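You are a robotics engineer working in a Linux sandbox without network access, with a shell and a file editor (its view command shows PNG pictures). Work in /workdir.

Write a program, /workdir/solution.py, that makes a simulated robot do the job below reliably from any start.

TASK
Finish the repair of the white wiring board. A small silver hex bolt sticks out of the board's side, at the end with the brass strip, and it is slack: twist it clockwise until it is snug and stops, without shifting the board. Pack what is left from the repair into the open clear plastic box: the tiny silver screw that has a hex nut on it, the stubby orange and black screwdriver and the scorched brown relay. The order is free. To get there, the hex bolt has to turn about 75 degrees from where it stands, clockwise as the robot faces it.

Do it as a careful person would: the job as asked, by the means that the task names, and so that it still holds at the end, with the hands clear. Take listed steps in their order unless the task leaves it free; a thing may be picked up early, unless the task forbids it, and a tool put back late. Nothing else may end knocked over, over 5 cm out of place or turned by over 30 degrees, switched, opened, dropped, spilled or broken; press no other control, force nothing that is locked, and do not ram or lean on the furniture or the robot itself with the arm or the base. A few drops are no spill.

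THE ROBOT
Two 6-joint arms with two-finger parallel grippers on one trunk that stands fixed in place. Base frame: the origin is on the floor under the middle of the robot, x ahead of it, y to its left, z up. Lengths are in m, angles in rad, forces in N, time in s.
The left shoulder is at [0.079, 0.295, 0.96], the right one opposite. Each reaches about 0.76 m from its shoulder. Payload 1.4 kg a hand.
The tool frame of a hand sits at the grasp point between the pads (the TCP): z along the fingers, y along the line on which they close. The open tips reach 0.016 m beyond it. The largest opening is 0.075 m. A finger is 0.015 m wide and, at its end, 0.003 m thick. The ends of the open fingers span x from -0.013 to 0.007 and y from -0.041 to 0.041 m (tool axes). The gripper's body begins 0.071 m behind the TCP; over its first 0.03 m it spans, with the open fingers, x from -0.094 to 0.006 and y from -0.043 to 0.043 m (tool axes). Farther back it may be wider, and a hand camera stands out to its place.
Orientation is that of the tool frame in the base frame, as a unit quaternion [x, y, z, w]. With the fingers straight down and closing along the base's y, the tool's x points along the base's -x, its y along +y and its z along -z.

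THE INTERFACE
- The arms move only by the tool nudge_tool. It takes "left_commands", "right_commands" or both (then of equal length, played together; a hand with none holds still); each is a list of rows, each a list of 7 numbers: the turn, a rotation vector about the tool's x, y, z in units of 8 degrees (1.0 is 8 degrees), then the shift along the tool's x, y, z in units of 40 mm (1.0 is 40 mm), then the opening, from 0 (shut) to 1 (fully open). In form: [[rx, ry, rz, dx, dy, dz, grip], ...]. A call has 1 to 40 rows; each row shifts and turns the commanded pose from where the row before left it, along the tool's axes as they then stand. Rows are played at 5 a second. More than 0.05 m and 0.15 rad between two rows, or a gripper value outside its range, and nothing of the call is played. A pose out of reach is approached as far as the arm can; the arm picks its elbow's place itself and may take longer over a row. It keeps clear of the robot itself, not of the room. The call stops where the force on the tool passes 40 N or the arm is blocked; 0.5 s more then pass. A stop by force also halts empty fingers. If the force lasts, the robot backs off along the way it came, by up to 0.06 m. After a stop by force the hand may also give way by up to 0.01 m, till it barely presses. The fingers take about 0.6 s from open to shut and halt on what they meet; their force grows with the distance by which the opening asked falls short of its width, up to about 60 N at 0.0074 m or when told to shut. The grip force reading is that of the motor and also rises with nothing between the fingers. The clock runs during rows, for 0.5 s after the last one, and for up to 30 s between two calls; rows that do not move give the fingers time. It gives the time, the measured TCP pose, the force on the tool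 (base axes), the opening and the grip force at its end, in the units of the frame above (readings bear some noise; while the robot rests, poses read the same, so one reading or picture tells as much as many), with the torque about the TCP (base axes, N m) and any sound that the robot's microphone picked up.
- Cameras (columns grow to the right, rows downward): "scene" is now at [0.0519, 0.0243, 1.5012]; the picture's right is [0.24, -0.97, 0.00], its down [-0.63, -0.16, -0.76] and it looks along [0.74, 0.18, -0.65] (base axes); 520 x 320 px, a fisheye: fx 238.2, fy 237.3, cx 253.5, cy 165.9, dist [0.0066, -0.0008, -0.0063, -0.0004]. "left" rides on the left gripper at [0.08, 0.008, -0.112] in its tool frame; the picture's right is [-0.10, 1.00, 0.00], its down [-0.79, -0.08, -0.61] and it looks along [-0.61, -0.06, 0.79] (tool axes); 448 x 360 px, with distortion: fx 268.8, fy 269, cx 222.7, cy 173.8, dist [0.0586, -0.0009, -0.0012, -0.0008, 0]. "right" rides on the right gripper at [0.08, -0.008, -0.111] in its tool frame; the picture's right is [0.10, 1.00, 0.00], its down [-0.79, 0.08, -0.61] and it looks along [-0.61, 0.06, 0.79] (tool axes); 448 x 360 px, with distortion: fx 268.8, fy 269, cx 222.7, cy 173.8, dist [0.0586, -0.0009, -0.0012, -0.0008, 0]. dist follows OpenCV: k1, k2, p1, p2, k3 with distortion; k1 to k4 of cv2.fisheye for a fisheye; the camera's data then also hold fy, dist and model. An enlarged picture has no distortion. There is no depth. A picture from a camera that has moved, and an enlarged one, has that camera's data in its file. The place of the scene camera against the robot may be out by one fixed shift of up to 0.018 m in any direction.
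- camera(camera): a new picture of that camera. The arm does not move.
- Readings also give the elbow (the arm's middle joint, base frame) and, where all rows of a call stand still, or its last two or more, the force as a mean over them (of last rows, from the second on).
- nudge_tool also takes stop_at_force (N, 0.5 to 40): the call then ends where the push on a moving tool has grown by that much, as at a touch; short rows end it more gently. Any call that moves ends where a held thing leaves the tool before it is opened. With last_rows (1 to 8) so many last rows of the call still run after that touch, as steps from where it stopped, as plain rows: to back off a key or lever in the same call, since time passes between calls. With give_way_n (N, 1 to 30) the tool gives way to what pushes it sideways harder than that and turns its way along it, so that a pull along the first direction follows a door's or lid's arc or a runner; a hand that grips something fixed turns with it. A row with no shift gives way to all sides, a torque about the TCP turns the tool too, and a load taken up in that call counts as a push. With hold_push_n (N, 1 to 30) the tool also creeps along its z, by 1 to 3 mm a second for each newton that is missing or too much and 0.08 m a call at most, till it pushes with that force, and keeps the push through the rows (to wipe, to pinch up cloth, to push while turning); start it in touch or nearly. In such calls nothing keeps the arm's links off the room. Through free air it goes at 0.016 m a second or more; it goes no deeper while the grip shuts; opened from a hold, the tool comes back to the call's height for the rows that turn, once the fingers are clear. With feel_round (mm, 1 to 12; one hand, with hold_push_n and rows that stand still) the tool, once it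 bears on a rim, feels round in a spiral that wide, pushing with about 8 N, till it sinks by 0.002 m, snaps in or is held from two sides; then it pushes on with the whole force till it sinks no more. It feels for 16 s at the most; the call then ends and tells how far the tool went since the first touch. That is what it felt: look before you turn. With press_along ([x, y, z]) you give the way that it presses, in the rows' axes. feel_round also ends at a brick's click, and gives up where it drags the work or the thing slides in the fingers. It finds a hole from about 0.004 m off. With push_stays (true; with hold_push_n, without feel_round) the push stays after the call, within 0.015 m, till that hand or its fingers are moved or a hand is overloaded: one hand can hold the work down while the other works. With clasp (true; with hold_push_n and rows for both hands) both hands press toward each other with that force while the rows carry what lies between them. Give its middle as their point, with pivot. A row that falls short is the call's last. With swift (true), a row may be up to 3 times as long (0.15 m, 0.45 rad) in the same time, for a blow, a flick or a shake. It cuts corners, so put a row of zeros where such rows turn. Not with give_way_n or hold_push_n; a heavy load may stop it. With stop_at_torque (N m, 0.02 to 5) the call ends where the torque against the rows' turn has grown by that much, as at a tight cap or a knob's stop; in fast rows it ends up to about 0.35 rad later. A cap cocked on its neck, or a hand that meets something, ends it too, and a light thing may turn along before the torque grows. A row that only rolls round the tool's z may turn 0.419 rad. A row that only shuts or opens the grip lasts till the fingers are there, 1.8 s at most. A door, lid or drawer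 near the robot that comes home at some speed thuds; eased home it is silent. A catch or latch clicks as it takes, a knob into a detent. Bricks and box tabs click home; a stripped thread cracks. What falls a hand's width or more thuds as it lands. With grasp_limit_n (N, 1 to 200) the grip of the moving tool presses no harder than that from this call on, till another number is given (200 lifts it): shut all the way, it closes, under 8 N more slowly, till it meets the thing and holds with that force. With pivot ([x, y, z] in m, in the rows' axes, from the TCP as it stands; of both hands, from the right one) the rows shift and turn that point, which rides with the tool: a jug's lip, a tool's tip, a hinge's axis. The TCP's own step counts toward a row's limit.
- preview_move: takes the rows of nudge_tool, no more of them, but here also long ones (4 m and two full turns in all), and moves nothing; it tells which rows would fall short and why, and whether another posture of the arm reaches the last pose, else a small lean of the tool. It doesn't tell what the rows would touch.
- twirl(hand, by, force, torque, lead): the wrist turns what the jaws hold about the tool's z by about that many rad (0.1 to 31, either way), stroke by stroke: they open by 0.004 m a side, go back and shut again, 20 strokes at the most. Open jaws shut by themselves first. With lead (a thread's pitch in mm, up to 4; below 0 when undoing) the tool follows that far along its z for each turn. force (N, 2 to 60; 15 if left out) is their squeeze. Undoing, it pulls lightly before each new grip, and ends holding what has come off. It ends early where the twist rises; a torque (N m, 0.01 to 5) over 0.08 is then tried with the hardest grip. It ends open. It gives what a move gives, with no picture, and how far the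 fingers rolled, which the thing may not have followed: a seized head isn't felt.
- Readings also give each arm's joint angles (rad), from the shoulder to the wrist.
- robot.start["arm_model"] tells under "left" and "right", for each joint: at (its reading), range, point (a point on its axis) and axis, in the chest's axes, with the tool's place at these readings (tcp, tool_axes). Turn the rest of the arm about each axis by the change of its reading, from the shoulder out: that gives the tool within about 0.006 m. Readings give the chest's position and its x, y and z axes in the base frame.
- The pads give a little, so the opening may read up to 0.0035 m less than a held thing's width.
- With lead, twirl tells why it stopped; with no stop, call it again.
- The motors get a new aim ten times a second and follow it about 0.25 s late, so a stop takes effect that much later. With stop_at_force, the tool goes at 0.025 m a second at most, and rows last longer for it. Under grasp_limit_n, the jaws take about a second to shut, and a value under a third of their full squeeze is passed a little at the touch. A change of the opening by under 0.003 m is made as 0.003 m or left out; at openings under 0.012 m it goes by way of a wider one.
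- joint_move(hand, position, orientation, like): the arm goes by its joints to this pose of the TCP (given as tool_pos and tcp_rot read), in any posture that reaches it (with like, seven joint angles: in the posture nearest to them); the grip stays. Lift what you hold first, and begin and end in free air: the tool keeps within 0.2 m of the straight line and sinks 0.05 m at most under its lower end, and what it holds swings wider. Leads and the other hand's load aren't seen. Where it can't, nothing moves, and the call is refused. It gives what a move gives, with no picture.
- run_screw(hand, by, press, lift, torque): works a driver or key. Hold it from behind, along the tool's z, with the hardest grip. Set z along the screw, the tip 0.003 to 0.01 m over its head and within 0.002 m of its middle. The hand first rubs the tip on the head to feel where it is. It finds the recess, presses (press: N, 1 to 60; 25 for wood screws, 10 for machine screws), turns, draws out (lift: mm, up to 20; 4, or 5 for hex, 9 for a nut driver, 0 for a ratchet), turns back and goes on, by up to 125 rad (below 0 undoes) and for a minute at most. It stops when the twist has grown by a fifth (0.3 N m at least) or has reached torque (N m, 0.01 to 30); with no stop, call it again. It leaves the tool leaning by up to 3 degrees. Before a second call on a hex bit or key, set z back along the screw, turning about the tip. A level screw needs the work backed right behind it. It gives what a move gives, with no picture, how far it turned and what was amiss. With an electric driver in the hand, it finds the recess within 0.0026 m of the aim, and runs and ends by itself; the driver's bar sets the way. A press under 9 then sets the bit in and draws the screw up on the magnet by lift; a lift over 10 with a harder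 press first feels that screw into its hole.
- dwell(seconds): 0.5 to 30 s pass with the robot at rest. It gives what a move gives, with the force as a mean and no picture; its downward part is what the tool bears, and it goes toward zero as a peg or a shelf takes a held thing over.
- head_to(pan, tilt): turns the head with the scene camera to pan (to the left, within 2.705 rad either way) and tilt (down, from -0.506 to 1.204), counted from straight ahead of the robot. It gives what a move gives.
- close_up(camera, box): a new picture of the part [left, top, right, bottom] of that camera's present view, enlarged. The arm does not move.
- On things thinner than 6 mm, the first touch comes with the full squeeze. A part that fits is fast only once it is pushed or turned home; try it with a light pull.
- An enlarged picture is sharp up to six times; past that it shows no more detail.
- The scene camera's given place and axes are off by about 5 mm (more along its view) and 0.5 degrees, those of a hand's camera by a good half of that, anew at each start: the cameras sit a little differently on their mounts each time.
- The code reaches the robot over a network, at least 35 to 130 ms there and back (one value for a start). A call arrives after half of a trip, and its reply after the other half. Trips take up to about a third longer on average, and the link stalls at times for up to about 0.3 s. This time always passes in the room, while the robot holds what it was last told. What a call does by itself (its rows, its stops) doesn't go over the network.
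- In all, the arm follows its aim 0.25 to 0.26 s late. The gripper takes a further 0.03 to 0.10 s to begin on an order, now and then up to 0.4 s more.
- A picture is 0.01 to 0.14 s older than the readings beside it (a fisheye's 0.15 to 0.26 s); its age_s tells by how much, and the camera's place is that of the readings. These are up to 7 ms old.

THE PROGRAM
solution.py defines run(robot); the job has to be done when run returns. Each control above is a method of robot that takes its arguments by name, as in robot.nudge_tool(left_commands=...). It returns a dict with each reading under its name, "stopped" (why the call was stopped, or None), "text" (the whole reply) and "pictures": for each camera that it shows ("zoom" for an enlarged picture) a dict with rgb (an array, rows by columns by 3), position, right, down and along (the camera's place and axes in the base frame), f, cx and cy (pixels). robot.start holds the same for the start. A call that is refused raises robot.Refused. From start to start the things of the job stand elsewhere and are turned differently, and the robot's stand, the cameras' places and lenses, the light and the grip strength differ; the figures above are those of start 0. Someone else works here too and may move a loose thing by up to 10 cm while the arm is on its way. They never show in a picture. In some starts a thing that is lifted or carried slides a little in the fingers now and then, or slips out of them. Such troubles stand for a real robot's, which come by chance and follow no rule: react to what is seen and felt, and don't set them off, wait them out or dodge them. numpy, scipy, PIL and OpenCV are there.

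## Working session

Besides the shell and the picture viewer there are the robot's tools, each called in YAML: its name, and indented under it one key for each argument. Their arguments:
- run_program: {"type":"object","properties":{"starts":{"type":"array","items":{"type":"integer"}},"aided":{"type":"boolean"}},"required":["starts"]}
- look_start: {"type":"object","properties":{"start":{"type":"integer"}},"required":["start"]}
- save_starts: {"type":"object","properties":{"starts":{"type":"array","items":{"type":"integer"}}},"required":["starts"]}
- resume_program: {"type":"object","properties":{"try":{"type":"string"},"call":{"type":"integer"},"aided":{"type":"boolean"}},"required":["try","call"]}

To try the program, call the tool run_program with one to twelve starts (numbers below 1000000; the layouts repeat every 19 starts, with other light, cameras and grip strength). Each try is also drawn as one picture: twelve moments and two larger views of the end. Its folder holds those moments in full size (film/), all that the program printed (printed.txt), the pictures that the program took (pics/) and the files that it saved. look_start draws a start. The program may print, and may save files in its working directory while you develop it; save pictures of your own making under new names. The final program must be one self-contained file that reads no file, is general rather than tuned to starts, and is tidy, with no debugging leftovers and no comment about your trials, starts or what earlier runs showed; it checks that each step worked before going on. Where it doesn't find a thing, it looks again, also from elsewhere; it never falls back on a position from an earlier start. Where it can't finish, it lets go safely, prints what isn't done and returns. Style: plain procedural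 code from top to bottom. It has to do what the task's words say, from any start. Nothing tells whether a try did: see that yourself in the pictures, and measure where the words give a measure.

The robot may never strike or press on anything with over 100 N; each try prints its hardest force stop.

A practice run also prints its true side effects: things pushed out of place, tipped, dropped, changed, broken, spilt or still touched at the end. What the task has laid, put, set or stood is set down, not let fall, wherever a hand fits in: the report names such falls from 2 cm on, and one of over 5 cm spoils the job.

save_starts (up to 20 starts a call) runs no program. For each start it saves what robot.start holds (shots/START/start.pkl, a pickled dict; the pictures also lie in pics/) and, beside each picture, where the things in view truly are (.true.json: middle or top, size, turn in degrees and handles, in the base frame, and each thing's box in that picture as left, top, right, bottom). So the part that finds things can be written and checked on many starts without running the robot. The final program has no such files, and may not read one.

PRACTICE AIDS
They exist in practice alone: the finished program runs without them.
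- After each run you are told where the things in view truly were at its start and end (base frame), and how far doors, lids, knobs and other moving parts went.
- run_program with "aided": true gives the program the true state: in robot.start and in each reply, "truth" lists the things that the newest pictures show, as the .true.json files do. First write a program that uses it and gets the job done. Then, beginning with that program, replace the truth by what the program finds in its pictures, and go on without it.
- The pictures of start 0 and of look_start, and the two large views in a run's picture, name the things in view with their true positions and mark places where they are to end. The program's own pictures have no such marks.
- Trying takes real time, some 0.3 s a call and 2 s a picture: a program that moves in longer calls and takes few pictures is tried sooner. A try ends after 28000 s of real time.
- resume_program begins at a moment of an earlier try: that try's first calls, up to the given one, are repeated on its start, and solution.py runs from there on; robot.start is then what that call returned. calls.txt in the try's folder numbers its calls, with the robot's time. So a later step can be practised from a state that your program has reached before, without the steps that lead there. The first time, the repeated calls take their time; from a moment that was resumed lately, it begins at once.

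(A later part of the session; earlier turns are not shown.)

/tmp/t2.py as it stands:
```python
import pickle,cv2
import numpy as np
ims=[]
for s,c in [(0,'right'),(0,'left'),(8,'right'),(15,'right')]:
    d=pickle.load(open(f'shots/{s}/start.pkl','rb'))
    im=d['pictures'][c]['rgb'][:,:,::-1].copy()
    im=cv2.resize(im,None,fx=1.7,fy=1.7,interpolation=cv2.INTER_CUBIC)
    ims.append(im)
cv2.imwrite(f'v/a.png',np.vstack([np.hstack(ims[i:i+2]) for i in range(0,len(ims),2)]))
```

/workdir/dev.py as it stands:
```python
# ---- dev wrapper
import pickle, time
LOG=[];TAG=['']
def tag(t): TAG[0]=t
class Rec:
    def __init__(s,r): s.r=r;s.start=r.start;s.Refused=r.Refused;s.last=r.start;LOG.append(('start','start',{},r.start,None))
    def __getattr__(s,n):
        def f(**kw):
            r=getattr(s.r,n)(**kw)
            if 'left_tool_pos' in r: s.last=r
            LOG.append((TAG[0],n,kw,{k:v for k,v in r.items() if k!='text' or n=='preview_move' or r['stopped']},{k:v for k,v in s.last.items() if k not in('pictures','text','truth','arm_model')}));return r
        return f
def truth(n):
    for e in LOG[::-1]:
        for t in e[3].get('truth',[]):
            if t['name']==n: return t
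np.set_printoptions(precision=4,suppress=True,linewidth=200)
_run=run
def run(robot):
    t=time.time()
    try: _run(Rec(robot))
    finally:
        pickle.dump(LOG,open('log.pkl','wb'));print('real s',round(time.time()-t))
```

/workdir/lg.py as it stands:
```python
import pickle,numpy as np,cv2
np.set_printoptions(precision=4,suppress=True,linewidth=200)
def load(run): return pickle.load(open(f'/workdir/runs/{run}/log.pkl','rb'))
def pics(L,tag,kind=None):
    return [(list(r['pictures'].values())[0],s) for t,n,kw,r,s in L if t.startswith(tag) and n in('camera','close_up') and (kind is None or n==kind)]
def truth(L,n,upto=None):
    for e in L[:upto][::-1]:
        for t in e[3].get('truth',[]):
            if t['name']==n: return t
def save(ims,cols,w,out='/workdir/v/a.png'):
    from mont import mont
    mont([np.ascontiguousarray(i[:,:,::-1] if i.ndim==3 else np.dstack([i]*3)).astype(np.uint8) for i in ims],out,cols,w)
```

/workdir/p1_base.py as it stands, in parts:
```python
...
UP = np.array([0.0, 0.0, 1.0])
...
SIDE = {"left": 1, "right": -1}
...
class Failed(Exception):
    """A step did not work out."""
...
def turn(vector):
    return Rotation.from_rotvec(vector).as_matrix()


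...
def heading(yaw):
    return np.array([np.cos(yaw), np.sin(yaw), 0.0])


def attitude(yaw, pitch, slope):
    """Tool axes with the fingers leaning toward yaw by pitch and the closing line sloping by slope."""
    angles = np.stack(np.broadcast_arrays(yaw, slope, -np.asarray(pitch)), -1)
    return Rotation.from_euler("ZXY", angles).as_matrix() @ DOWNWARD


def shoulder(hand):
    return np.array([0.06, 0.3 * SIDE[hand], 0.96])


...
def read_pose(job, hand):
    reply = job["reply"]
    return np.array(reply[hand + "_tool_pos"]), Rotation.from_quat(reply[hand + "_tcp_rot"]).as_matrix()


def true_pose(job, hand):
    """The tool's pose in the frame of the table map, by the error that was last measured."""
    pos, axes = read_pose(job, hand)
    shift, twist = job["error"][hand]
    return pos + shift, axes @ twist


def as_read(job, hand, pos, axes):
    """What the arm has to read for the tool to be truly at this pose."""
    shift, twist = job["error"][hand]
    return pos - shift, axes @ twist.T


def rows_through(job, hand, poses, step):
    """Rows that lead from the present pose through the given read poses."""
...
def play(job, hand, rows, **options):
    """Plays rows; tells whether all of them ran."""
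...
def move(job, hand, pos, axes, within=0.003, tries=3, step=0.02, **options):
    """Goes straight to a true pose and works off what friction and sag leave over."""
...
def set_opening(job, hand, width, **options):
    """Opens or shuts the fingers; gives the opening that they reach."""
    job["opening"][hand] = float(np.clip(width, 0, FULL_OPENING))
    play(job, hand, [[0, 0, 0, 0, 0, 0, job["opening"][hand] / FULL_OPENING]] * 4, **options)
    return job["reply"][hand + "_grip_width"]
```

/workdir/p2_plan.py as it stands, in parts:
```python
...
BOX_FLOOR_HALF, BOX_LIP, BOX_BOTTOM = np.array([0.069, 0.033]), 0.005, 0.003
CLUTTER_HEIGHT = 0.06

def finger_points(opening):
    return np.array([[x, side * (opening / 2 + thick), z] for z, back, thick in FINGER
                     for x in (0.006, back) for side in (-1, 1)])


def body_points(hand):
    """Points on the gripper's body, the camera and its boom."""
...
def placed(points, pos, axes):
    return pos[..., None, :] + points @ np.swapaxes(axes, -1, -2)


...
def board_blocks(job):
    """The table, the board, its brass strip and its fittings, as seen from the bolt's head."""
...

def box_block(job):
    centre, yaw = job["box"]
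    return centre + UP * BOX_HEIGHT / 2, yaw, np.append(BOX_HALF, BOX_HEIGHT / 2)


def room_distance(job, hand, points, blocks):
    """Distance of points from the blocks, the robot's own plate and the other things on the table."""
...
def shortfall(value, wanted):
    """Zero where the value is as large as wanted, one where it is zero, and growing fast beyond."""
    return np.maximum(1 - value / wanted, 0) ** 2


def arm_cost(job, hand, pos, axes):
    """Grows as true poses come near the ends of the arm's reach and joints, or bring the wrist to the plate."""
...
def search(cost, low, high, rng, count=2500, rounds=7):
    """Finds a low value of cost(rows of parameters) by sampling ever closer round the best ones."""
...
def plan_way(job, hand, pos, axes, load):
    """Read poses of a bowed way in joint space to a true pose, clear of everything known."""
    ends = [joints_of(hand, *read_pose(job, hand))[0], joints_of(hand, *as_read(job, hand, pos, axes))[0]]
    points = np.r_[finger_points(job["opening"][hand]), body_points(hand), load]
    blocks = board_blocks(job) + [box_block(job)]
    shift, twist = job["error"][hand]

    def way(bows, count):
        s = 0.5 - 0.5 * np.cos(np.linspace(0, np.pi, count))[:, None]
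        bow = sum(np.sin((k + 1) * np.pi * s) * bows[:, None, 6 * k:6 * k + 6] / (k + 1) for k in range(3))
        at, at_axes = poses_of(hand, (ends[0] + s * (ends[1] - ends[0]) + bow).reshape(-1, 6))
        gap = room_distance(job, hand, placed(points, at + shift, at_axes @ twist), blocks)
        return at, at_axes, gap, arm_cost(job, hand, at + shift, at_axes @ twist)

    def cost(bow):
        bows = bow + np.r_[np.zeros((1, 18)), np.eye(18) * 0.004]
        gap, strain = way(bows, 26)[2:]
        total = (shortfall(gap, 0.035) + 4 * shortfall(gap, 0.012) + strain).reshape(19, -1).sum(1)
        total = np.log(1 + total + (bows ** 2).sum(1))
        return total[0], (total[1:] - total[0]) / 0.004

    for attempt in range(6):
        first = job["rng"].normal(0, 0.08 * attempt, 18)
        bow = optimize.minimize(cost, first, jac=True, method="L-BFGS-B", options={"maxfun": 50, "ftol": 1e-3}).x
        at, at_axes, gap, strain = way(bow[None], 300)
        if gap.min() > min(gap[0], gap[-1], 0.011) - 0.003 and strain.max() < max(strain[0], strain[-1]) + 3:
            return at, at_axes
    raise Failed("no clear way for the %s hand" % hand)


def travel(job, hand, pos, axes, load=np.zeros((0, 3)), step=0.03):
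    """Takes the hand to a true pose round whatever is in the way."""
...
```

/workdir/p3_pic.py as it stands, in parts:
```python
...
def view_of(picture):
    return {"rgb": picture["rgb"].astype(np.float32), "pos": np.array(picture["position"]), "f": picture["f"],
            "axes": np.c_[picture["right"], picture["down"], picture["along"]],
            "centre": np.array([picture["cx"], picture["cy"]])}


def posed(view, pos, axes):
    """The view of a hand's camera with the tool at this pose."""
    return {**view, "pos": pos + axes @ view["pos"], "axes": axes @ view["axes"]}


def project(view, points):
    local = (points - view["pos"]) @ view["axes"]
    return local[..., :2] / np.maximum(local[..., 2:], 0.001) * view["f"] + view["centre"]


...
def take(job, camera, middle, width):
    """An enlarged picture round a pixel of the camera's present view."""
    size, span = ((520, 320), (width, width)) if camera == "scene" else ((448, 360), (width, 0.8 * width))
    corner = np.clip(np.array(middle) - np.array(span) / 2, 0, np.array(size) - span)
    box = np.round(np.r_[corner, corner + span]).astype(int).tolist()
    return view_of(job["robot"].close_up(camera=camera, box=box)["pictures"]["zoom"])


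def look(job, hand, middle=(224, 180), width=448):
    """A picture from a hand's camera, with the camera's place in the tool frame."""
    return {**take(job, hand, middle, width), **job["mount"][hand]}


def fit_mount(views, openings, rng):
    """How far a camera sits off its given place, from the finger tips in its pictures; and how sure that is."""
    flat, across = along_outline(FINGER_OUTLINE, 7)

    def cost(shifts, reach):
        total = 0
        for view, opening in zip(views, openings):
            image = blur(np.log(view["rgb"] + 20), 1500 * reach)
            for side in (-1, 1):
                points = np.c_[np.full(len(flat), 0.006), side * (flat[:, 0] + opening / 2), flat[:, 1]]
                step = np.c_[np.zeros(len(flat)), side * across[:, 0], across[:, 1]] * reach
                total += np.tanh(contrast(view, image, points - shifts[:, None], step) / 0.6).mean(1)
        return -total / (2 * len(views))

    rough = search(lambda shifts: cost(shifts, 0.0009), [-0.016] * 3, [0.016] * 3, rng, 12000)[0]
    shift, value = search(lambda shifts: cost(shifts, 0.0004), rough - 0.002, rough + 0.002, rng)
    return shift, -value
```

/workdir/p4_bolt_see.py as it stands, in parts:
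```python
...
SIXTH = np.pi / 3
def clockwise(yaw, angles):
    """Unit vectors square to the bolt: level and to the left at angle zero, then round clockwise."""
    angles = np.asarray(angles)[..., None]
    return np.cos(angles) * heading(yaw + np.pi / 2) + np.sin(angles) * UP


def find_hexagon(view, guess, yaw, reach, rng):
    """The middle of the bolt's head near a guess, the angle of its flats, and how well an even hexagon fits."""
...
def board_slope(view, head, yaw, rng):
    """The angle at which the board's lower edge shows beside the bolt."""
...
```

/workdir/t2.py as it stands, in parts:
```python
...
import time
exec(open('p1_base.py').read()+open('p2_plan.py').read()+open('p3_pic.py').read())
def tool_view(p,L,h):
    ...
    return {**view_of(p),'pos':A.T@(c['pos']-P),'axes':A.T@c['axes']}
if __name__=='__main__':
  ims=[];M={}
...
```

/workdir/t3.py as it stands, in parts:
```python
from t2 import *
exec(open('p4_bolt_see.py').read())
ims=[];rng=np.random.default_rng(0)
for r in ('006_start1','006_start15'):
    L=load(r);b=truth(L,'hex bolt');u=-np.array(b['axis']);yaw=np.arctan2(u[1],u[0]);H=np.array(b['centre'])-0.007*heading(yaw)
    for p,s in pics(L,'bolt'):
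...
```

```bash
cd /workdir; cat > t4.py <<'E'
from t2 import *
exec(open('p4_bolt_see.py').read())
MAP_CORNER,MAP_CELL,MAP_SHAPE=np.array([0.05,-0.6]),0.001,(850,1450)
import json,glob
def true_things(s):
    T={}
    for f in glob.glob(f'shots/{s}/pics/*.true.json'):
        d=json.load(open(f));d=d if isinstance(d,list) else [v for v in d.values() if isinstance(v,list)][0]
        for t in d: T.setdefault(t['name'],t)
    return T
if __name__=='__main__':
  ims=[]
  for s in range(19):
    T=true_things(s)
    if 'hex bolt' not in T: print(s,'no bolt');continue
    b=T['hex bolt'];u=-np.array(b['axis']);yaw=np.arctan2(u[1],u[0]);H=np.array(b['centre'])-0.007*heading(yaw)
    job={'board':(H,yaw),'error':{h:(np.zeros(3),np.eye(3)) for h in SIDE},'table':0.705,'clutter':np.full(MAP_SHAPE,1.0)}
    pit,sw=np.meshgrid(np.radians(np.arange(10,92,2)),np.radians(np.arange(-120,121,3)),indexing='ij')
    A=attitude(yaw,pit.ravel(),sw.ravel());P=H-A@[-0.001,0,0.007];row=[]
    for h in ('right',):
        c=arm_cost(job,h,P,A);g=room_distance(job,h,placed(np.r_[finger_points(0.024),body_points(h)],P,A),board_blocks(job))
        im=np.dstack([np.clip(c/2,0,1)*255,(c<1)*(g>0.004)*200,np.clip(1-g/0.008,0,1)*255]).reshape(*pit.shape,3).astype(np.uint8)
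        im=cv2.resize(im,None,fx=4,fy=4,interpolation=0)
        for a in range(-120,121,30): cv2.line(im,((a+120)//3*4,0),((a+120)//3*4,200),(255,255,255) if a==0 else (120,120,120))
        for a in (30,50,70): cv2.line(im,(0,(a-10)*2),(400,(a-10)*2),(120,120,120))
        cv2.putText(im,f'{s} {H[:2].round(2)} {np.degrees(yaw):.0f}',(2,12),0,0.45,(255,255,0));ims.append(im)
  save(ims,4,390)
E
python t4.py
```

```text
Traceback (most recent call last):
  File "/workdir/t4.py", line 21, in <module>
    c=arm_cost(job,h,P,A);g=room_distance(job,h,placed(np.r_[finger_points(0.024),body_points(h)],P,A),board_blocks(job))
                            ~~~~~~~~~~~~~^^^^^^^^^^^^^^^^^^^^^^^^^^^^^^^^^^^^^^^^^^^^^^^^^^^^^^^^^^^^^^^^^^^^^^^^^^^^^^^^
  File "<string>", line 197, in room_distance
NameError: name 'MAP_CORNER' is not defined. Did you mean: 'BOX_CORNER'?
```

View /workdir/v/a.png

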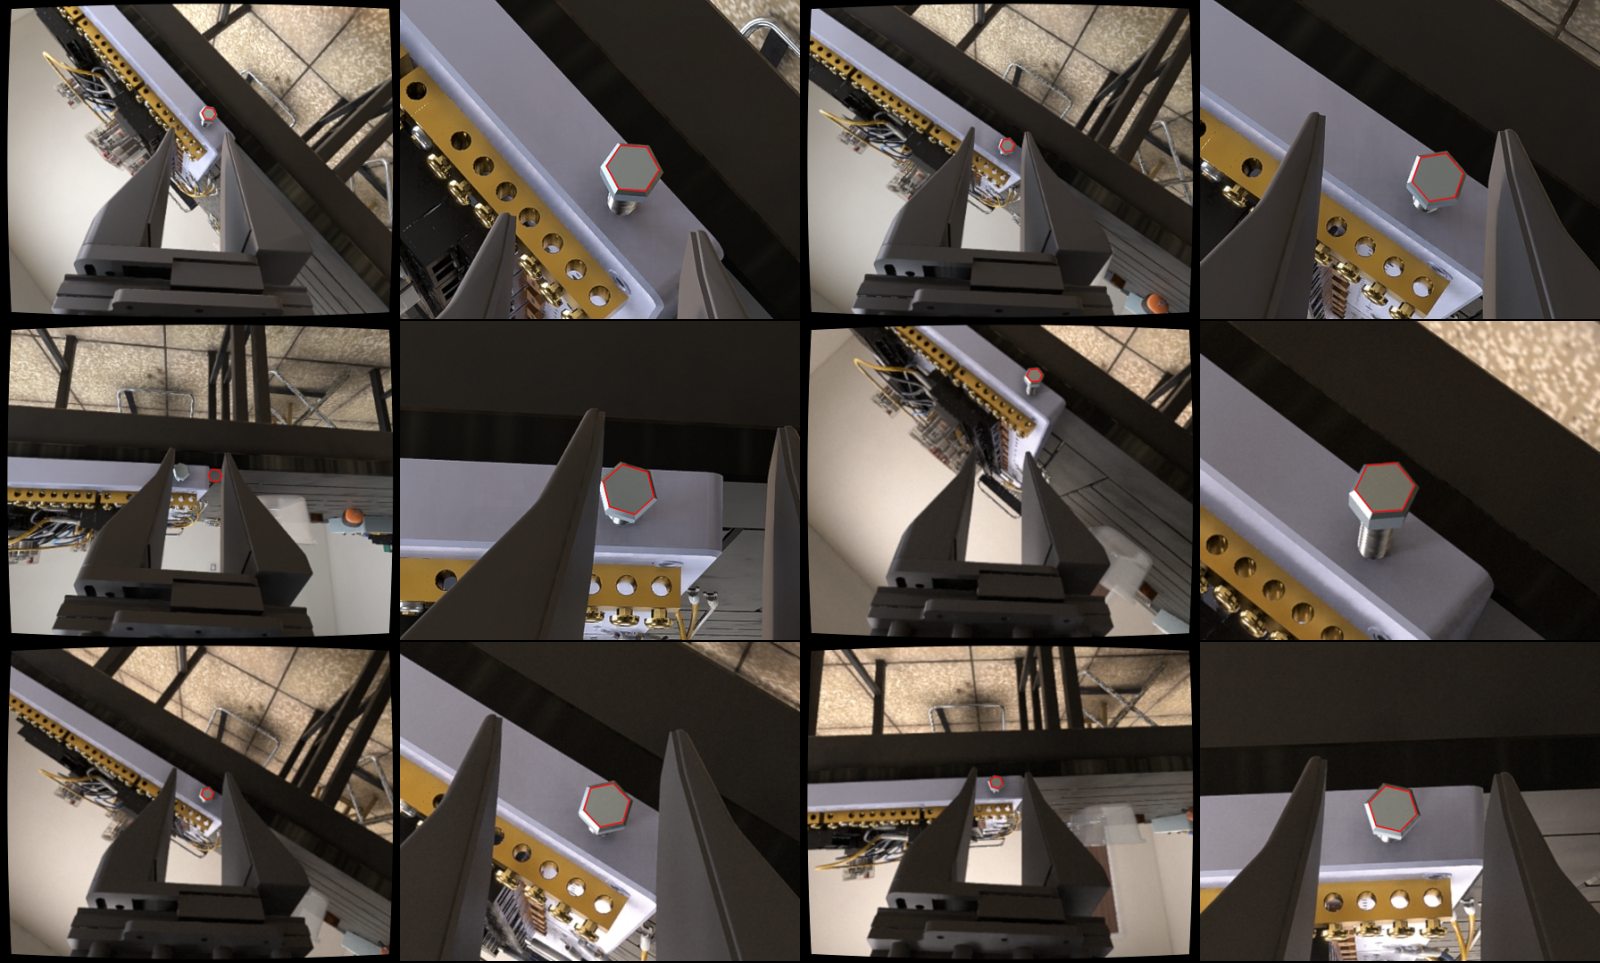

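```bash
cd /workdir; sed -i 's/^CLUTTER_HEIGHT = 0.06/CLUTTER_HEIGHT = 0.06\nMAP_CORNER, MAP_CELL, MAP_SHAPE = np.array([0.05, -0.6]), 0.001, (850, 1450)/' p2_plan.py; python t4.py
```

```text
18 no bolt
```

View /workdir/v/a.png

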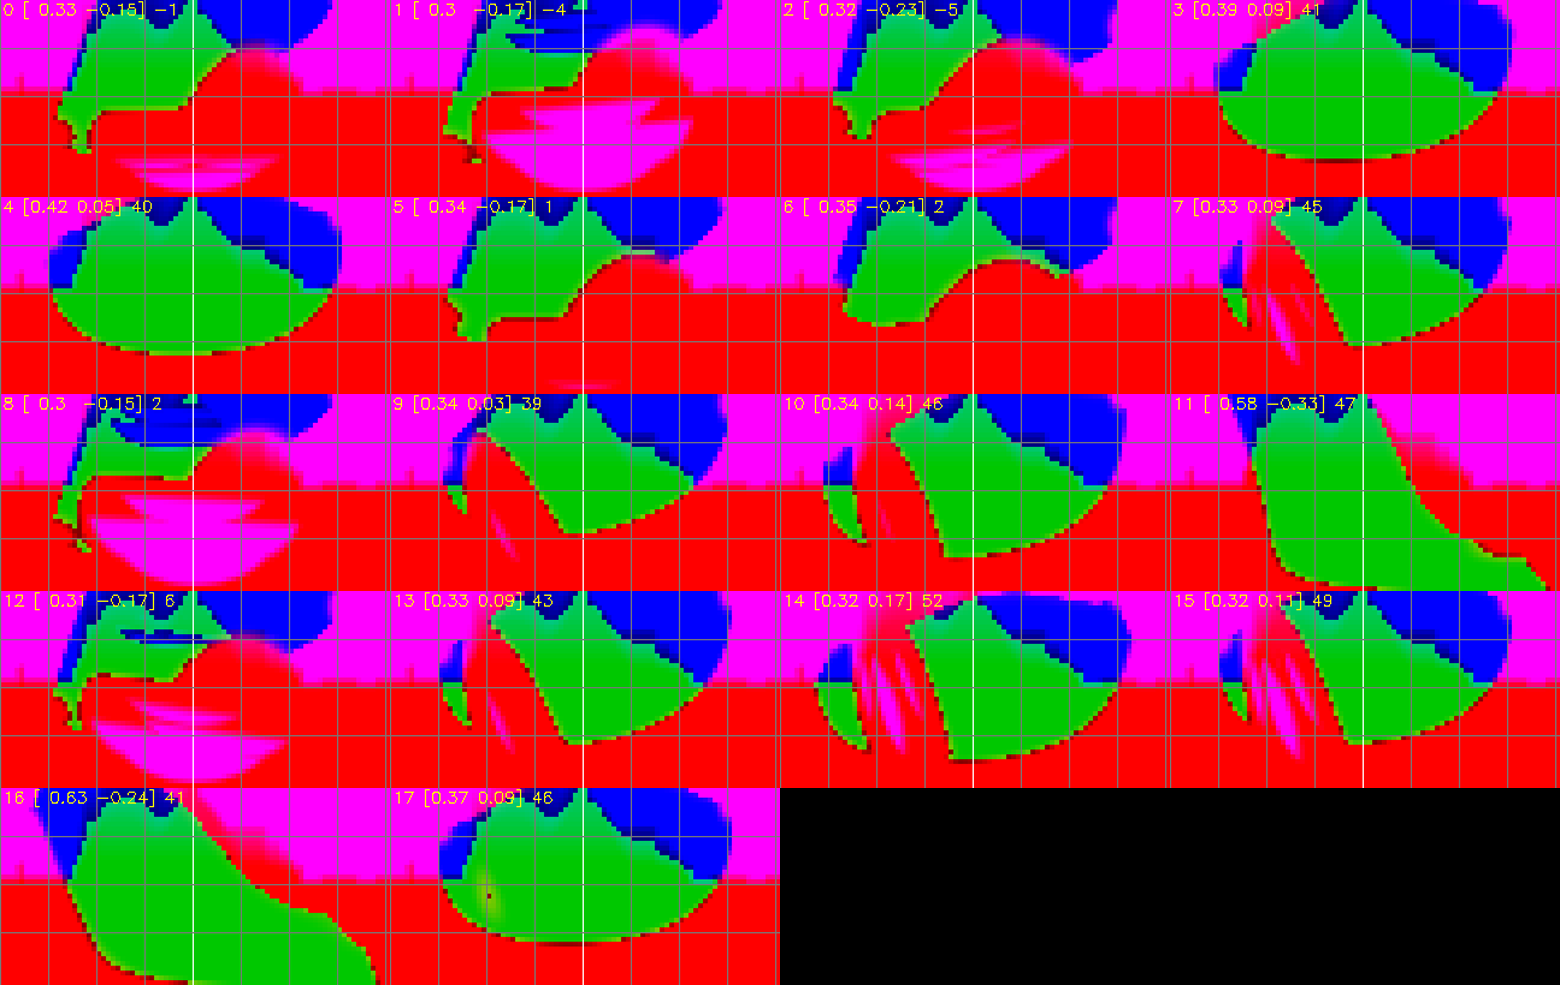

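```bash
cd /workdir; python - <<'E'
s=open('p3_pic.py').read()
a=s.index('def look(');b=s.index('def fit_mount')
s=s[:a]+'''def look(job, hand, point=None, width=448):
    """A picture from a hand's camera, aimed at a point, and placed where the hand is believed to be."""
    eye = posed(job["eye"][hand], *true_pose(job, hand))
    middle = eye["centre"] if point is None else project(eye, point)
    return {**take(job, hand, middle, width), "pos": eye["pos"], "axes": eye["axes"]}


'''+s[b:]+'''

def park(job, hand, bearing=1.75):
    """Takes the hand to the robot's side, out of the scene camera's way."""
    yaw = bearing * SIDE[hand]
    return travel(job, hand, shoulder(hand) + 0.3 * heading(yaw) + 0.09 * UP, attitude(yaw, 0.9, 0.0), step=0.045)


def set_up_hand(job, hand):
    """Parks the hand and measures where its camera sits against its finger tips."""
    start = job["robot"].start
    pos, axes = read_pose({"reply": start}, hand)
    eye = posed(view_of(start["pictures"][hand]), -axes.T @ pos, axes.T)
    for bearing in (1.75, 1.2, 0.5):
        park(job, hand, bearing)
        views, openings = [], []
        for width in (0.07, 0.03):
            openings.append(set_opening(job, hand, width))
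            views.append({**take(job, hand, (226, 150), 200), "pos": eye["pos"], "axes": eye["axes"]})
        shift, sureness = fit_mount(views, openings, job["rng"])
        note('mount', hand, shift * 1000, sureness)
        if sureness > 0.6:
            job["eye"][hand] = {**eye, "pos": eye["pos"] + shift}
            return bearing == 1.75 or park(job, hand)
    raise Failed("the %s camera does not show its finger tips" % hand)
'''
open('p3_pic.py','w').write(s)
s=open('p2_plan.py').read()
s=s.replace('''    blocks = board_blocks(job) + [box_block(job)]
    shift''','''    blocks = board_blocks(job) + [box_block(job), bolt_block(job)]
    shift''').replace('''def box_block(job):''','''def bolt_block(job):
    head, yaw = job["board"]
    return head + 0.008 * heading(yaw), yaw, np.array([0.01, 0.006, 0.006])


def box_block(job):''')
open('p2_plan.py','w').write(s)
s=open('dev.py').read()
s=s.replace("def tag(t)","def note(*a): print(*[np.round(x,1) if isinstance(x,np.ndarray) else round(float(x),3) if isinstance(x,(float,np.floating)) else x for x in a])\ndef tag(t)")
open('dev.py','w').write(s)
E
cat > p7_bolt.py <<'E'
# ---------------------------------------------------------------- the bolt

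BOLT_IN_TOOL = np.array([-0.001, 0.0, 0.007])
BOLT_TURN, SWING_RANGE = np.radians(75), np.radians(68)
BOLT_OPENING, BOLT_STAND_OFF = 0.028, 0.016


def bolt_pose(job, pitch, swing, back=0.0):
    """The tool's pose with the head between the finger tips, or drawn back along the bolt."""
    head, yaw = job["board"]
    axes = attitude(yaw, pitch, swing)
    return head - back * heading(yaw) - axes @ BOLT_IN_TOOL, axes


def plan_swing(job):
    """The tool's pitch, the start of its range of swing round the bolt, and the best swing to arrive with."""
    blocks = board_blocks(job) + [box_block(job)]

    def strain(pitch, swing, back):
        pos, axes = bolt_pose(job, pitch, swing, back)
        fingers = room_distance(job, "right", placed(finger_points(BOLT_OPENING), pos, axes), blocks)
        body = room_distance(job, "right", placed(body_points("right"), pos, axes), blocks)
        return arm_cost(job, "right", pos, axes) + 4 * shortfall(fingers, 0.008) + 4 * shortfall(body, 0.016)

    def cost(rows):
        pitch, low, part = rows.T
        total = sum(strain(pitch, low + SWING_RANGE * share, 0.0) for share in np.linspace(0, 1, 6))
        total += strain(pitch, low + SWING_RANGE * part, BOLT_STAND_OFF)
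        return total + (pitch - 0.8) ** 2 + 0.2 * (low + SWING_RANGE / 2) ** 2 + 0.05 * (part - 0.5) ** 2

    (pitch, low, part), value = search(cost, [0.5, -1.3, 0.0], [1.0, 0.0, 1.0], job["rng"], 600)
    note('swing plan', np.degrees([pitch, low, low + SWING_RANGE * part]), value)
    return pitch, low, low + SWING_RANGE * part


def see_bolt(job, reach):
    """Looks at the head and corrects the hand's place by it; gives the angle of the flats and the board's."""
    head, yaw = job["board"]
    for width, wider in ((110, 1), (170, 2)):
        view = look(job, "right", head, width + 3000 * reach - 20)
        seen, flats, sureness = find_hexagon(view, head, yaw, reach * wider, job["rng"])
        note(' hex', (seen - head) @ turn(yaw * UP) * 1000, np.degrees(flats) % 60, sureness)
        if sureness > 0.5:
            shift, twist = job["error"]["right"]
            job["error"]["right"] = shift + head - seen, twist
            return flats, board_slope(view, seen, yaw, job["rng"])
    raise Failed("the bolt's head is not in the hand camera's picture")


def swing_round(job, angle, step):
    """Turns the hand round the bolt's axis."""
    head, yaw = job["board"]
    pos, axes = true_pose(job, "right")
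    turns = [turn(heading(yaw) * part) for part in np.linspace(0, angle, int(abs(angle) / step) + 2)[1:]]
    poses = [as_read(job, "right", head + rotation @ (pos - head), rotation @ axes) for rotation in turns]
    return play(job, "right", rows_through(job, "right", poses, 0.04))


def swing_now(job):
    across = true_pose(job, "right")[1][:, 1]
    return np.arctan2(across[2], across @ clockwise(job["board"][1], 0))


def st(t):
    r=LOG[-1][4];note('  ',t,np.array(r['right_force']),np.array(r['right_wrist_torque'])@heading(JOB['board'][1]),r['right_grip_width'],r['right_grasp_force'],'sw',np.degrees(swing_now(JOB)),(true_pose(JOB,'right')[0]+true_pose(JOB,'right')[1]@BOLT_IN_TOOL-JOB['board'][0])@turn(JOB['board'][1]*UP)*1000,r['stopped'] or '',r.get('sound',''))


def tighten_bolt(job):
    pitch, low, swing = plan_swing(job)
    set_opening(job, "right", 0.04)
    travel(job, "right", *bolt_pose(job, pitch, swing, BOLT_STAND_OFF))
    flats, slope = see_bolt(job, 0.02)
    move(job, "right", *bolt_pose(job, pitch, swing, BOLT_STAND_OFF / 2))
    flats, slope = see_bolt(job, 0.006)
    move(job, "right", *bolt_pose(job, pitch, swing))
    turned = 0.0
    for stroke in range(4):
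        set_opening(job, "right", BOLT_OPENING)
        swing = low + (flats - low + 0.1) % SIXTH - 0.1
        if low + SWING_RANGE - swing < 0.25: swing = low
        swing_round(job, swing - swing_now(job), 0.08);st('back')
        for _ in range(2):
            flats, slope = see_bolt(job, 0.006)
            move(job, "right", *bolt_pose(job, pitch, swing), within=0.001, tries=3);st('aligned')
        angle = min(low + SWING_RANGE - swing, max(BOLT_TURN - turned, 0) + 0.25)
        set_opening(job, "right", 0.0, grasp_limit_n=25);st('shut')
        for k in range(3):
            swing_round(job, angle / 3, 0.04);st('turn')
        f2, s2 = see_bolt(job, 0.006) if 0 else (0,0)
        look(job,'right',job['board'][0],110)
        set_opening(job, "right", BOLT_OPENING);st('open')
        f2, s2 = see_bolt(job, 0.006)
        gain = (f2 - s2 - flats + slope - angle + 0.7) % SIXTH - 0.7 + angle
        turned += gain
        flats = f2
        note('stroke', np.degrees([swing, angle, gain, turned]), truth('hex bolt')['now'], truth('hex bolt')['centre'], truth('hex bolt')['axis'])
        if turned > 1 and gain < 0.05: break
    move(job, "right", *bolt_pose(job, pitch, swing_now(job), BOLT_STAND_OFF))
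    park(job, "right")
E
cat > c2.py <<'E'
def run(robot):
    global JOB
    job=JOB={'robot':robot,'reply':robot.start,'eye':{},'opening':{'left':0.075,'right':0.075},'error':{h:(np.zeros(3),np.eye(3)) for h in SIDE},'table':0.705,'clutter':np.full(MAP_SHAPE,1.0)}
    rng=job['rng']=np.random.default_rng(0)
    job['board']=(np.array([3,0,0.714]),0.);job['box']=(np.array([3,0,0.705]),0.)
    for h in SIDE: tag('tips_'+h);set_up_hand(job,h)
    tag('wide');robot.head_to(pan=0.3,tilt=0.98);wide=robot.camera(camera='scene')['pictures']['scene']
    tag('tile')
    for y in (110,200):
        for x in (130,220,310,400): take(job,'scene',(x,y),100)
    b=truth('hex bolt');u=-np.array(b['axis']);yaw=np.arctan2(u[1],u[0]);H=np.array(b['centre'])-0.007*heading(yaw);print(b['centre'],b['axis'])
    job['board']=(H,yaw);t=truth('lidded parts box');job['box']=(np.array([*t['centre'][:2],0.705]),np.radians(t['yaw']))
    tag('bolt');tighten_bolt(job)
E
cat p1_base.py p2_plan.py p3_pic.py p4_bolt_see.py p7_bolt.py c2.py dev.py > solution.py; python -c "import ast;ast.parse(open('solution.py').read())"
```

```text
(no output)
```

run_program:
  starts: [3]
  aided: true

```text
start 3: the program ran to its end; ended at 106 s after 89 calls; force stops 0; side effects: none; picture: runs/008_start3/film.png
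truly, at the start (base frame, m): hex bolt middle [0.398, 0.091, 0.714], turned to 75.0 degrees (shut 0.0, open 1800.0); spare screw with nut middle [0.257, 0.462, 0.712], turned 79.0 degrees; lidded parts box middle [0.449, 0.331, 0.735], turned -168.0 degrees; stubby screwdriver middle [0.36, 0.506, 0.721], turned 162.0 degrees; scorched relay middle [0.465, 0.567, 0.716], turned 109.0 degrees; white wire length middle [0.524, 0.264, 0.707], turned to -0.0 degrees (shut 0.0, open 110.0); yellow wire length middle [0.522, 0.25, 0.707], turned to -0.0 degrees (shut 0.0, open 110.0); half-connected wire middle [0.549, 0.269, 0.723], turned -140.0 degrees; half-connected wire middle [0.556, 0.262, 0.732], turned -140.0 degrees; blue wire length middle [0.541, 0.242, 0.725], turned to 0.0 degrees (shut 0.0, open 110.0); yellow wire length middle [0.527, 0.242, 0.709], turned to -0.0 degrees (shut 0.0, open 110.0); yellow wire length middle [0.544, 0.273, 0.715], turned to 0.0 degrees (shut 0.0, open 110.0); yellow wire length middle [0.544, 0.234, 0.725], turned to 0.0 degrees (shut 0.0, open 110.0); white wire length middle [0.549, 0.287, 0.711], turned to 0.0 degrees (shut 0.0, open 110.0); half-connected wire middle [0.563, 0.274, 0.729], turned -140.0 degrees; half-connected wire middle [0.571, 0.282, 0.731], turned -140.0 degrees
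truly, at the end (base frame, m): hex bolt middle [0.398, 0.079, 0.714], turned to 0.0 degrees (shut 0.0, open 1800.0); spare screw with nut middle [0.257, 0.462, 0.712], turned 79.0 degrees; lidded parts box middle [0.449, 0.331, 0.735], turned -168.0 degrees; stubby screwdriver middle [0.36, 0.506, 0.721], turned 162.0 degrees; scorched relay middle [0.465, 0.567, 0.716], turned 109.0 degrees; lid middle [0.109, 0.627, 0.723], turned 130.0 degrees
truly, parts that move: hex bolt turns from 0 (shut) to 1800 (open) degrees: 75 at the start, -0 to 75 on the way, 0 at the end; white wire length turns from 0 (shut) to 110 (open) degrees: -0 at the start, -0 to -0 on the way, -0 at the end; yellow wire length turns from 0 (shut) to 110 (open) degrees: -0 at the start, -0 to -0 on the way, -0 at the end; blue wire length turns from 0 (shut) to 110 (open) degrees: 0 at the start, 0 to 0 on the way, 0 at the end; yellow wire length turns from 0 (shut) to 110 (open) degrees: -0 at the start, -0 to -0 on the way, -0 at the end; yellow wire length turns from 0 (shut) to 110 (open) degrees: 0 at the start, 0 to 0 on the way, 0 at the end; yellow wire length turns from 0 (shut) to 110 (open) degrees: 0 at the start, 0 to 0 on the way, 0 at the end; white wire length turns from 0 (shut) to 110 (open) degrees: 0 at the start, 0 to 0 on the way, 0 at the end
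mount left [-2.2  0.6  2.3] 0.787
mount right [-3.7 -1.7  1.6] 0.86
[0.398, 0.091, 0.714] [-0.76, -0.65, 0.0]
swing plan [ 45.8 -34.2  -0.4] 0.0
 hex [ 3.6 -4.4 -6.6] 44.042 0.694
 hex [-1.1 -1.8  0.5] 43.477 0.605
   back [-1.3 -2.8  1.8] 0.069 0.028 0.1 sw -15.795 [ 0.9 -1.6  0.3]  
 hex [-1.6  1.9  2.8] 42.715 0.67
   aligned [ 1.4  2.6 -2.3] -0.063 0.028 0.0 sw -16.836 [-1.2 -1.  -2.9]  
 hex [ 0.9 -1.2  0.4] 43.819 0.682
   aligned [-0.9  1.7 -2.2] 0.025 0.028 0.0 sw -16.332 [-0.1 -0.1 -0.7]  
   shut [0.5 0.8 0.1] -0.019 0.009 22.1 sw -16.509 [-0.2 -0.9 -0.4]  
   turn [4.5 4.9 0.2] -0.11 0.009 22.3 sw -0.096 [ 0.1 -0.5 -2.6]  
   turn [ 3.   3.8 -0.1] -0.088 0.009 22.2 sw 15.185 [-3.  -4.7 -4.3]  
   turn [-0.4  0.9 -0.5] -0.118 0.009 22.1 sw 31.457 [-2.1 -4.5 -5.5]  
   open [-0.1 -0.3  0.2] -0.106 0.028 0.1 sw 33.332 [-0.4  2.   0.4]  
 hex [-0.6 -4.6 -5.5] 31.449 0.715
stroke [-16.5  50.3  46.6  46.6] 28.7 [0.399, 0.083, 0.714] [-0.75, -0.66, 0.0]
   back [-0.7 -0.6  1.2] -0.018 0.028 0.1 sw -28.822 [4.2 6.6 9. ]  
 hex [-3.4  1.6  7.6] 32.249 0.719
   aligned [-0.1  2.6 -2.8] 0.039 0.028 0.0 sw -27.944 [0.6 1.1 1.7]  
 hex [ 0.8 -2.4 -0.3] 30.014 0.684
   aligned [-1.7 -2.7  1.2] 0.022 0.028 0.1 sw -28.414 [2.  0.2 2.9]  
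   shut [-1.2 -1.9  1.4] 0.047 0.009 28.0 sw -28.221 [2.2 1.2 2.6]  
   turn [0.5 2.4 1. ] -0.123 0.009 26.9 sw -15.593 [2.6 0.1 1.2]  
   turn [-0.1  0.6 -0.2] -0.19 0.009 27.4 sw -0.769 [ 2.9 -0.3 -0.9]  
   turn [0.4 0.9 0. ] -0.191 0.01 31.3 sw 12.327 [ 1.5 -2.3 -1.9]  
   open [ 1.2  1.6 -1.1] -0.081 0.028 0.0 sw 13.493 [ 0.6 -1.  -1.7]  
 hex [-3.2 -1.9 -5.5] 59.676 0.817
stroke [-28.6  42.8  28.9  75.4] -0.0 [0.398, 0.081, 0.714] [-0.75, -0.66, 0.0]
   back [-1.2 -1.8 -0.7] 0.107 0.028 0.1 sw 0.807 [1.5 2.  0.8]  
 hex [0.4 1.  0.9] 57.146 0.754
   aligned [ 2.2  2.3 -2.3] 0.027 0.028 0.0 sw -0.535 [0.  0.2 0.1]  
 hex [0.  0.8 0.2] 56.996 0.693
   aligned [-0.1 -1.4 -1.8] -0.002 0.028 0.0 sw -0.456 [ 0.5 -0.5 -0.1]  
   shut [ 1.8  0.4 -0.4] -0.048 0.009 31.5 sw -0.258 [ 0.5  0.1 -0.1]  
   turn [ 1.2  1.5 -0.1] -0.186 0.009 32.0 sw 2.617 [ 1.  -1.1 -0.3]  
   turn [3.3 4.3 0.6] -0.257 0.009 32.5 sw 7.341 [ 0.8 -1.4 -0.8]  
   turn [1.6 2.4 0.3] -0.177 0.01 26.1 sw 12.217 [-0.6 -2.7 -0.6]  
   open [ 1.   1.6 -1.2] -0.106 0.028 0.1 sw 13.311 [1.1 0.3 1.2]  
 hex [-1.5 -2.7 -1.3] 0.046 0.766
stroke [-0.3 14.3  2.6 78.1] 0.0 [0.398, 0.079, 0.714] [-0.75, -0.66, 0.0]
real s 553
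```

```bash
cd /workdir; cat > bl.py <<'E'
import sys
from t2 import *
L=load(sys.argv[1]);b=None
for i,(t,n,kw,r,s) in enumerate(L):
    x=[q for q in r.get('truth',[]) if q['name']=='hex bolt']
    if x and b is None and t!='start': b=x[0];u=-np.array(b['axis']);R=turn(np.arctan2(u[1],u[0])*UP)
    if t=='bolt' and n=='nudge_tool' and int(sys.argv[2])<=i<=int(sys.argv[3]):
        rows=np.array(kw['right_commands']);P,A=read_pose({'reply':r},'right')
        print(i,len(rows),'turn',(rows[:,:3].sum(0)*8).round(0),'g',r['right_grip_width'],'rd',((P+A@[-0.001,0,0.007]-b['centre']+0.007*u)@R*1000).round(1),'F',(np.array(r['right_force'])@R).round(1),x and ((np.array(x[0]['centre'])-b['centre'])@R*1000).round(0),x and x[0]['now'])
E
python bl.py 008_start3 35 70; python -c "
from lg import *
L=load('008_start3');print([k for k in L[40][3]]);print({t['name'] for e in L for t in e[3].get('truth',[])})
save([p['rgb'] for p,s in pics(L,'bolt')][:12],4,400)"; tail -5 runs/008_start3/calls.txt
```

```text
35 4 turn [ 11.   0. -11.] g 0.028 rd [ 3.4 -7.9 -5.9] F [-2.8 -1.3  1.8] [0. 0. 0.] 75.0
37 1 turn [ 0.  0. -1.] g 0.028 rd [ 1.2 -4.1 -5.2] F [-0.6 -0.8  1.1] [0. 0. 0.] 75.0
38 1 turn [-0. -0.  0.] g 0.028 rd [ 0.1 -4.7 -6. ] F [-0.1  0.2 -0.9] [0. 0. 0.] 75.0
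39 1 turn [-0. -0.  1.] g 0.028 rd [-0.3 -5.3 -6.3] F [ 2.8  1.1 -2.3] [0. 0. 0.] 75.0
41 1 turn [-0. -0.  0.] g 0.028 rd [-1.7 -5.7 -7.1] F [ 1.   0.6 -3.1] [0. 0. 0.] 75.0
42 1 turn [-0. -1. -0.] g 0.028 rd [ 1.1 -4.6 -4. ] F [ 2.   0.2 -5.3] [0. 0. 0.] 75.0
43 1 turn [ 0. -0. -0.] g 0.028 rd [ 1.7 -5.6 -3.7] F [ 0.4  1.9 -2.2] [0. 0. 0.] 75.0
44 4 turn [0. 0. 0.] g 0.0091 rd [ 1.6 -6.5 -3.4] F [0.9 0.3 0.1] [0. 0. 0.] 75.0
45 8 turn [-12.   0.  12.] g 0.0091 rd [ 1.9 -6.  -5.6] F [6.6 0.8 0.2] [0. 0. 0.] 59.5
46 8 turn [-12.  -0.  12.] g 0.0091 rd [ -1.3 -10.2  -7.4] F [ 4.7  0.9 -0.1] [-5. -5.  1.] 44.5
47 8 turn [-12.   0.  12.] g 0.0091 rd [ -0.3 -10.   -8.5] F [ 0.3  0.9 -0.5] [-4. -7.  1.] 28.7
49 4 turn [0. 0. 0.] g 0.0282 rd [ 1.4 -3.5 -2.6] F [-0.3 -0.2  0.2] [-4. -7.  0.] 28.7
51 4 turn [0. 0. 0.] g 0.0282 rd [ 1.4 -3.5 -2.6] F [-0.1  0.5 -0.5] [-4. -7.  0.] 28.7
52 14 turn [ 44.   1. -44.] g 0.0283 rd [ 5.5 -3.6  0.6] F [-0.9 -0.   1.2] [-4. -5.  0.] 28.7
54 1 turn [-0.  0.  0.] g 0.0283 rd [-3.1 -7.4 -7.9] F [ 3.   0.9 -0.4] [-4. -5.  0.] 28.7
55 1 turn [ 0. -0. -0.] g 0.0283 rd [-4.2 -7.6 -6.1] F [ 3.9  1.4 -3.7] [-4. -5.  0.] 28.7
56 1 turn [ 0. -0. -0.] g 0.0283 rd [-1.6 -7.5  0.9] F [ 1.6  2.  -2.8] [-4. -5.  0.] 28.7
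58 1 turn [ 0.  0. -1.] g 0.0283 rd [ -0.9 -10.2   1.1] F [0.5 0.5 0.5] [-4. -5.  0.] 28.7
59 1 turn [0. 0. 0.] g 0.0283 rd [ -1.6 -11.8   0.1] F [-2.6 -0.8  1.9] [-4. -5.  0.] 28.7
60 1 turn [-0. -0. -0.] g 0.0283 rd [  0.6 -10.8   1.8] F [-3.  -0.9  1.2] [-4. -5.  0.] 28.7
61 4 turn [0. 0. 0.] g 0.009 rd [ 0.8 -9.8  1.4] F [-2.1 -0.7  1.4] [-4. -5.  0.] 27.6
62 7 turn [-10.  -0.  10.] g 0.009 rd [  1.1 -10.8   0. ] F [1.9 1.5 1. ] [-4. -5.  0.] 14.6
63 7 turn [-10.   0.  10.] g 0.0088 rd [  1.5 -11.2  -2. ] F [ 0.3  0.5 -0.2] [-4. -5.  0.] -0.0
64 7 turn [-10.   0.  10.] g 0.0096 rd [  0.1 -13.3  -3.1] F [0.9 0.4 0. ] [-6. -8.  1.] -0.0
66 4 turn [0. 0. 0.] g 0.0275 rd [ -0.8 -11.9  -2.9] F [ 2.   0.4 -1.1] [-6. -8.  0.] -0.0
68 4 turn [0. 0. 0.] g 0.0275 rd [ -0.8 -11.9  -2.9] F [ 2.5  0.1 -0.7] [-6. -8.  0.] -0.0
69 4 turn [ 10.  -0. -10.] g 0.0275 rd [ -3.1 -10.9  -5.8] F [-2.1 -0.6 -0.7] [-6. -8.  0.] -0.0
['stopped', '4.16 times; it has an f, cx and cy of its own', 'truth', 'pictures']
{'stubby screwdriver', 'blue wire length', 'short clear terminal cover', 'scorched relay', 'eighth rear relay base', 'ninth front relay base', 'white wire length', 'lidded parts box', 'black wire length', 'eighth front relay base', 'yellow wire length', 'seventh front relay base', 'spare screw with nut', 'lid', 'half-connected wire', 'board wire', 'plug-in relay', 'sixth front relay base', 'cross-head screwdriver', 'hex bolt'}
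85 94.0 s nudge_tool
86 103.0 s nudge_tool
87 104.0 s nudge_tool
88 104.7 s nudge_tool
89 105.5 s nudge_tool
```

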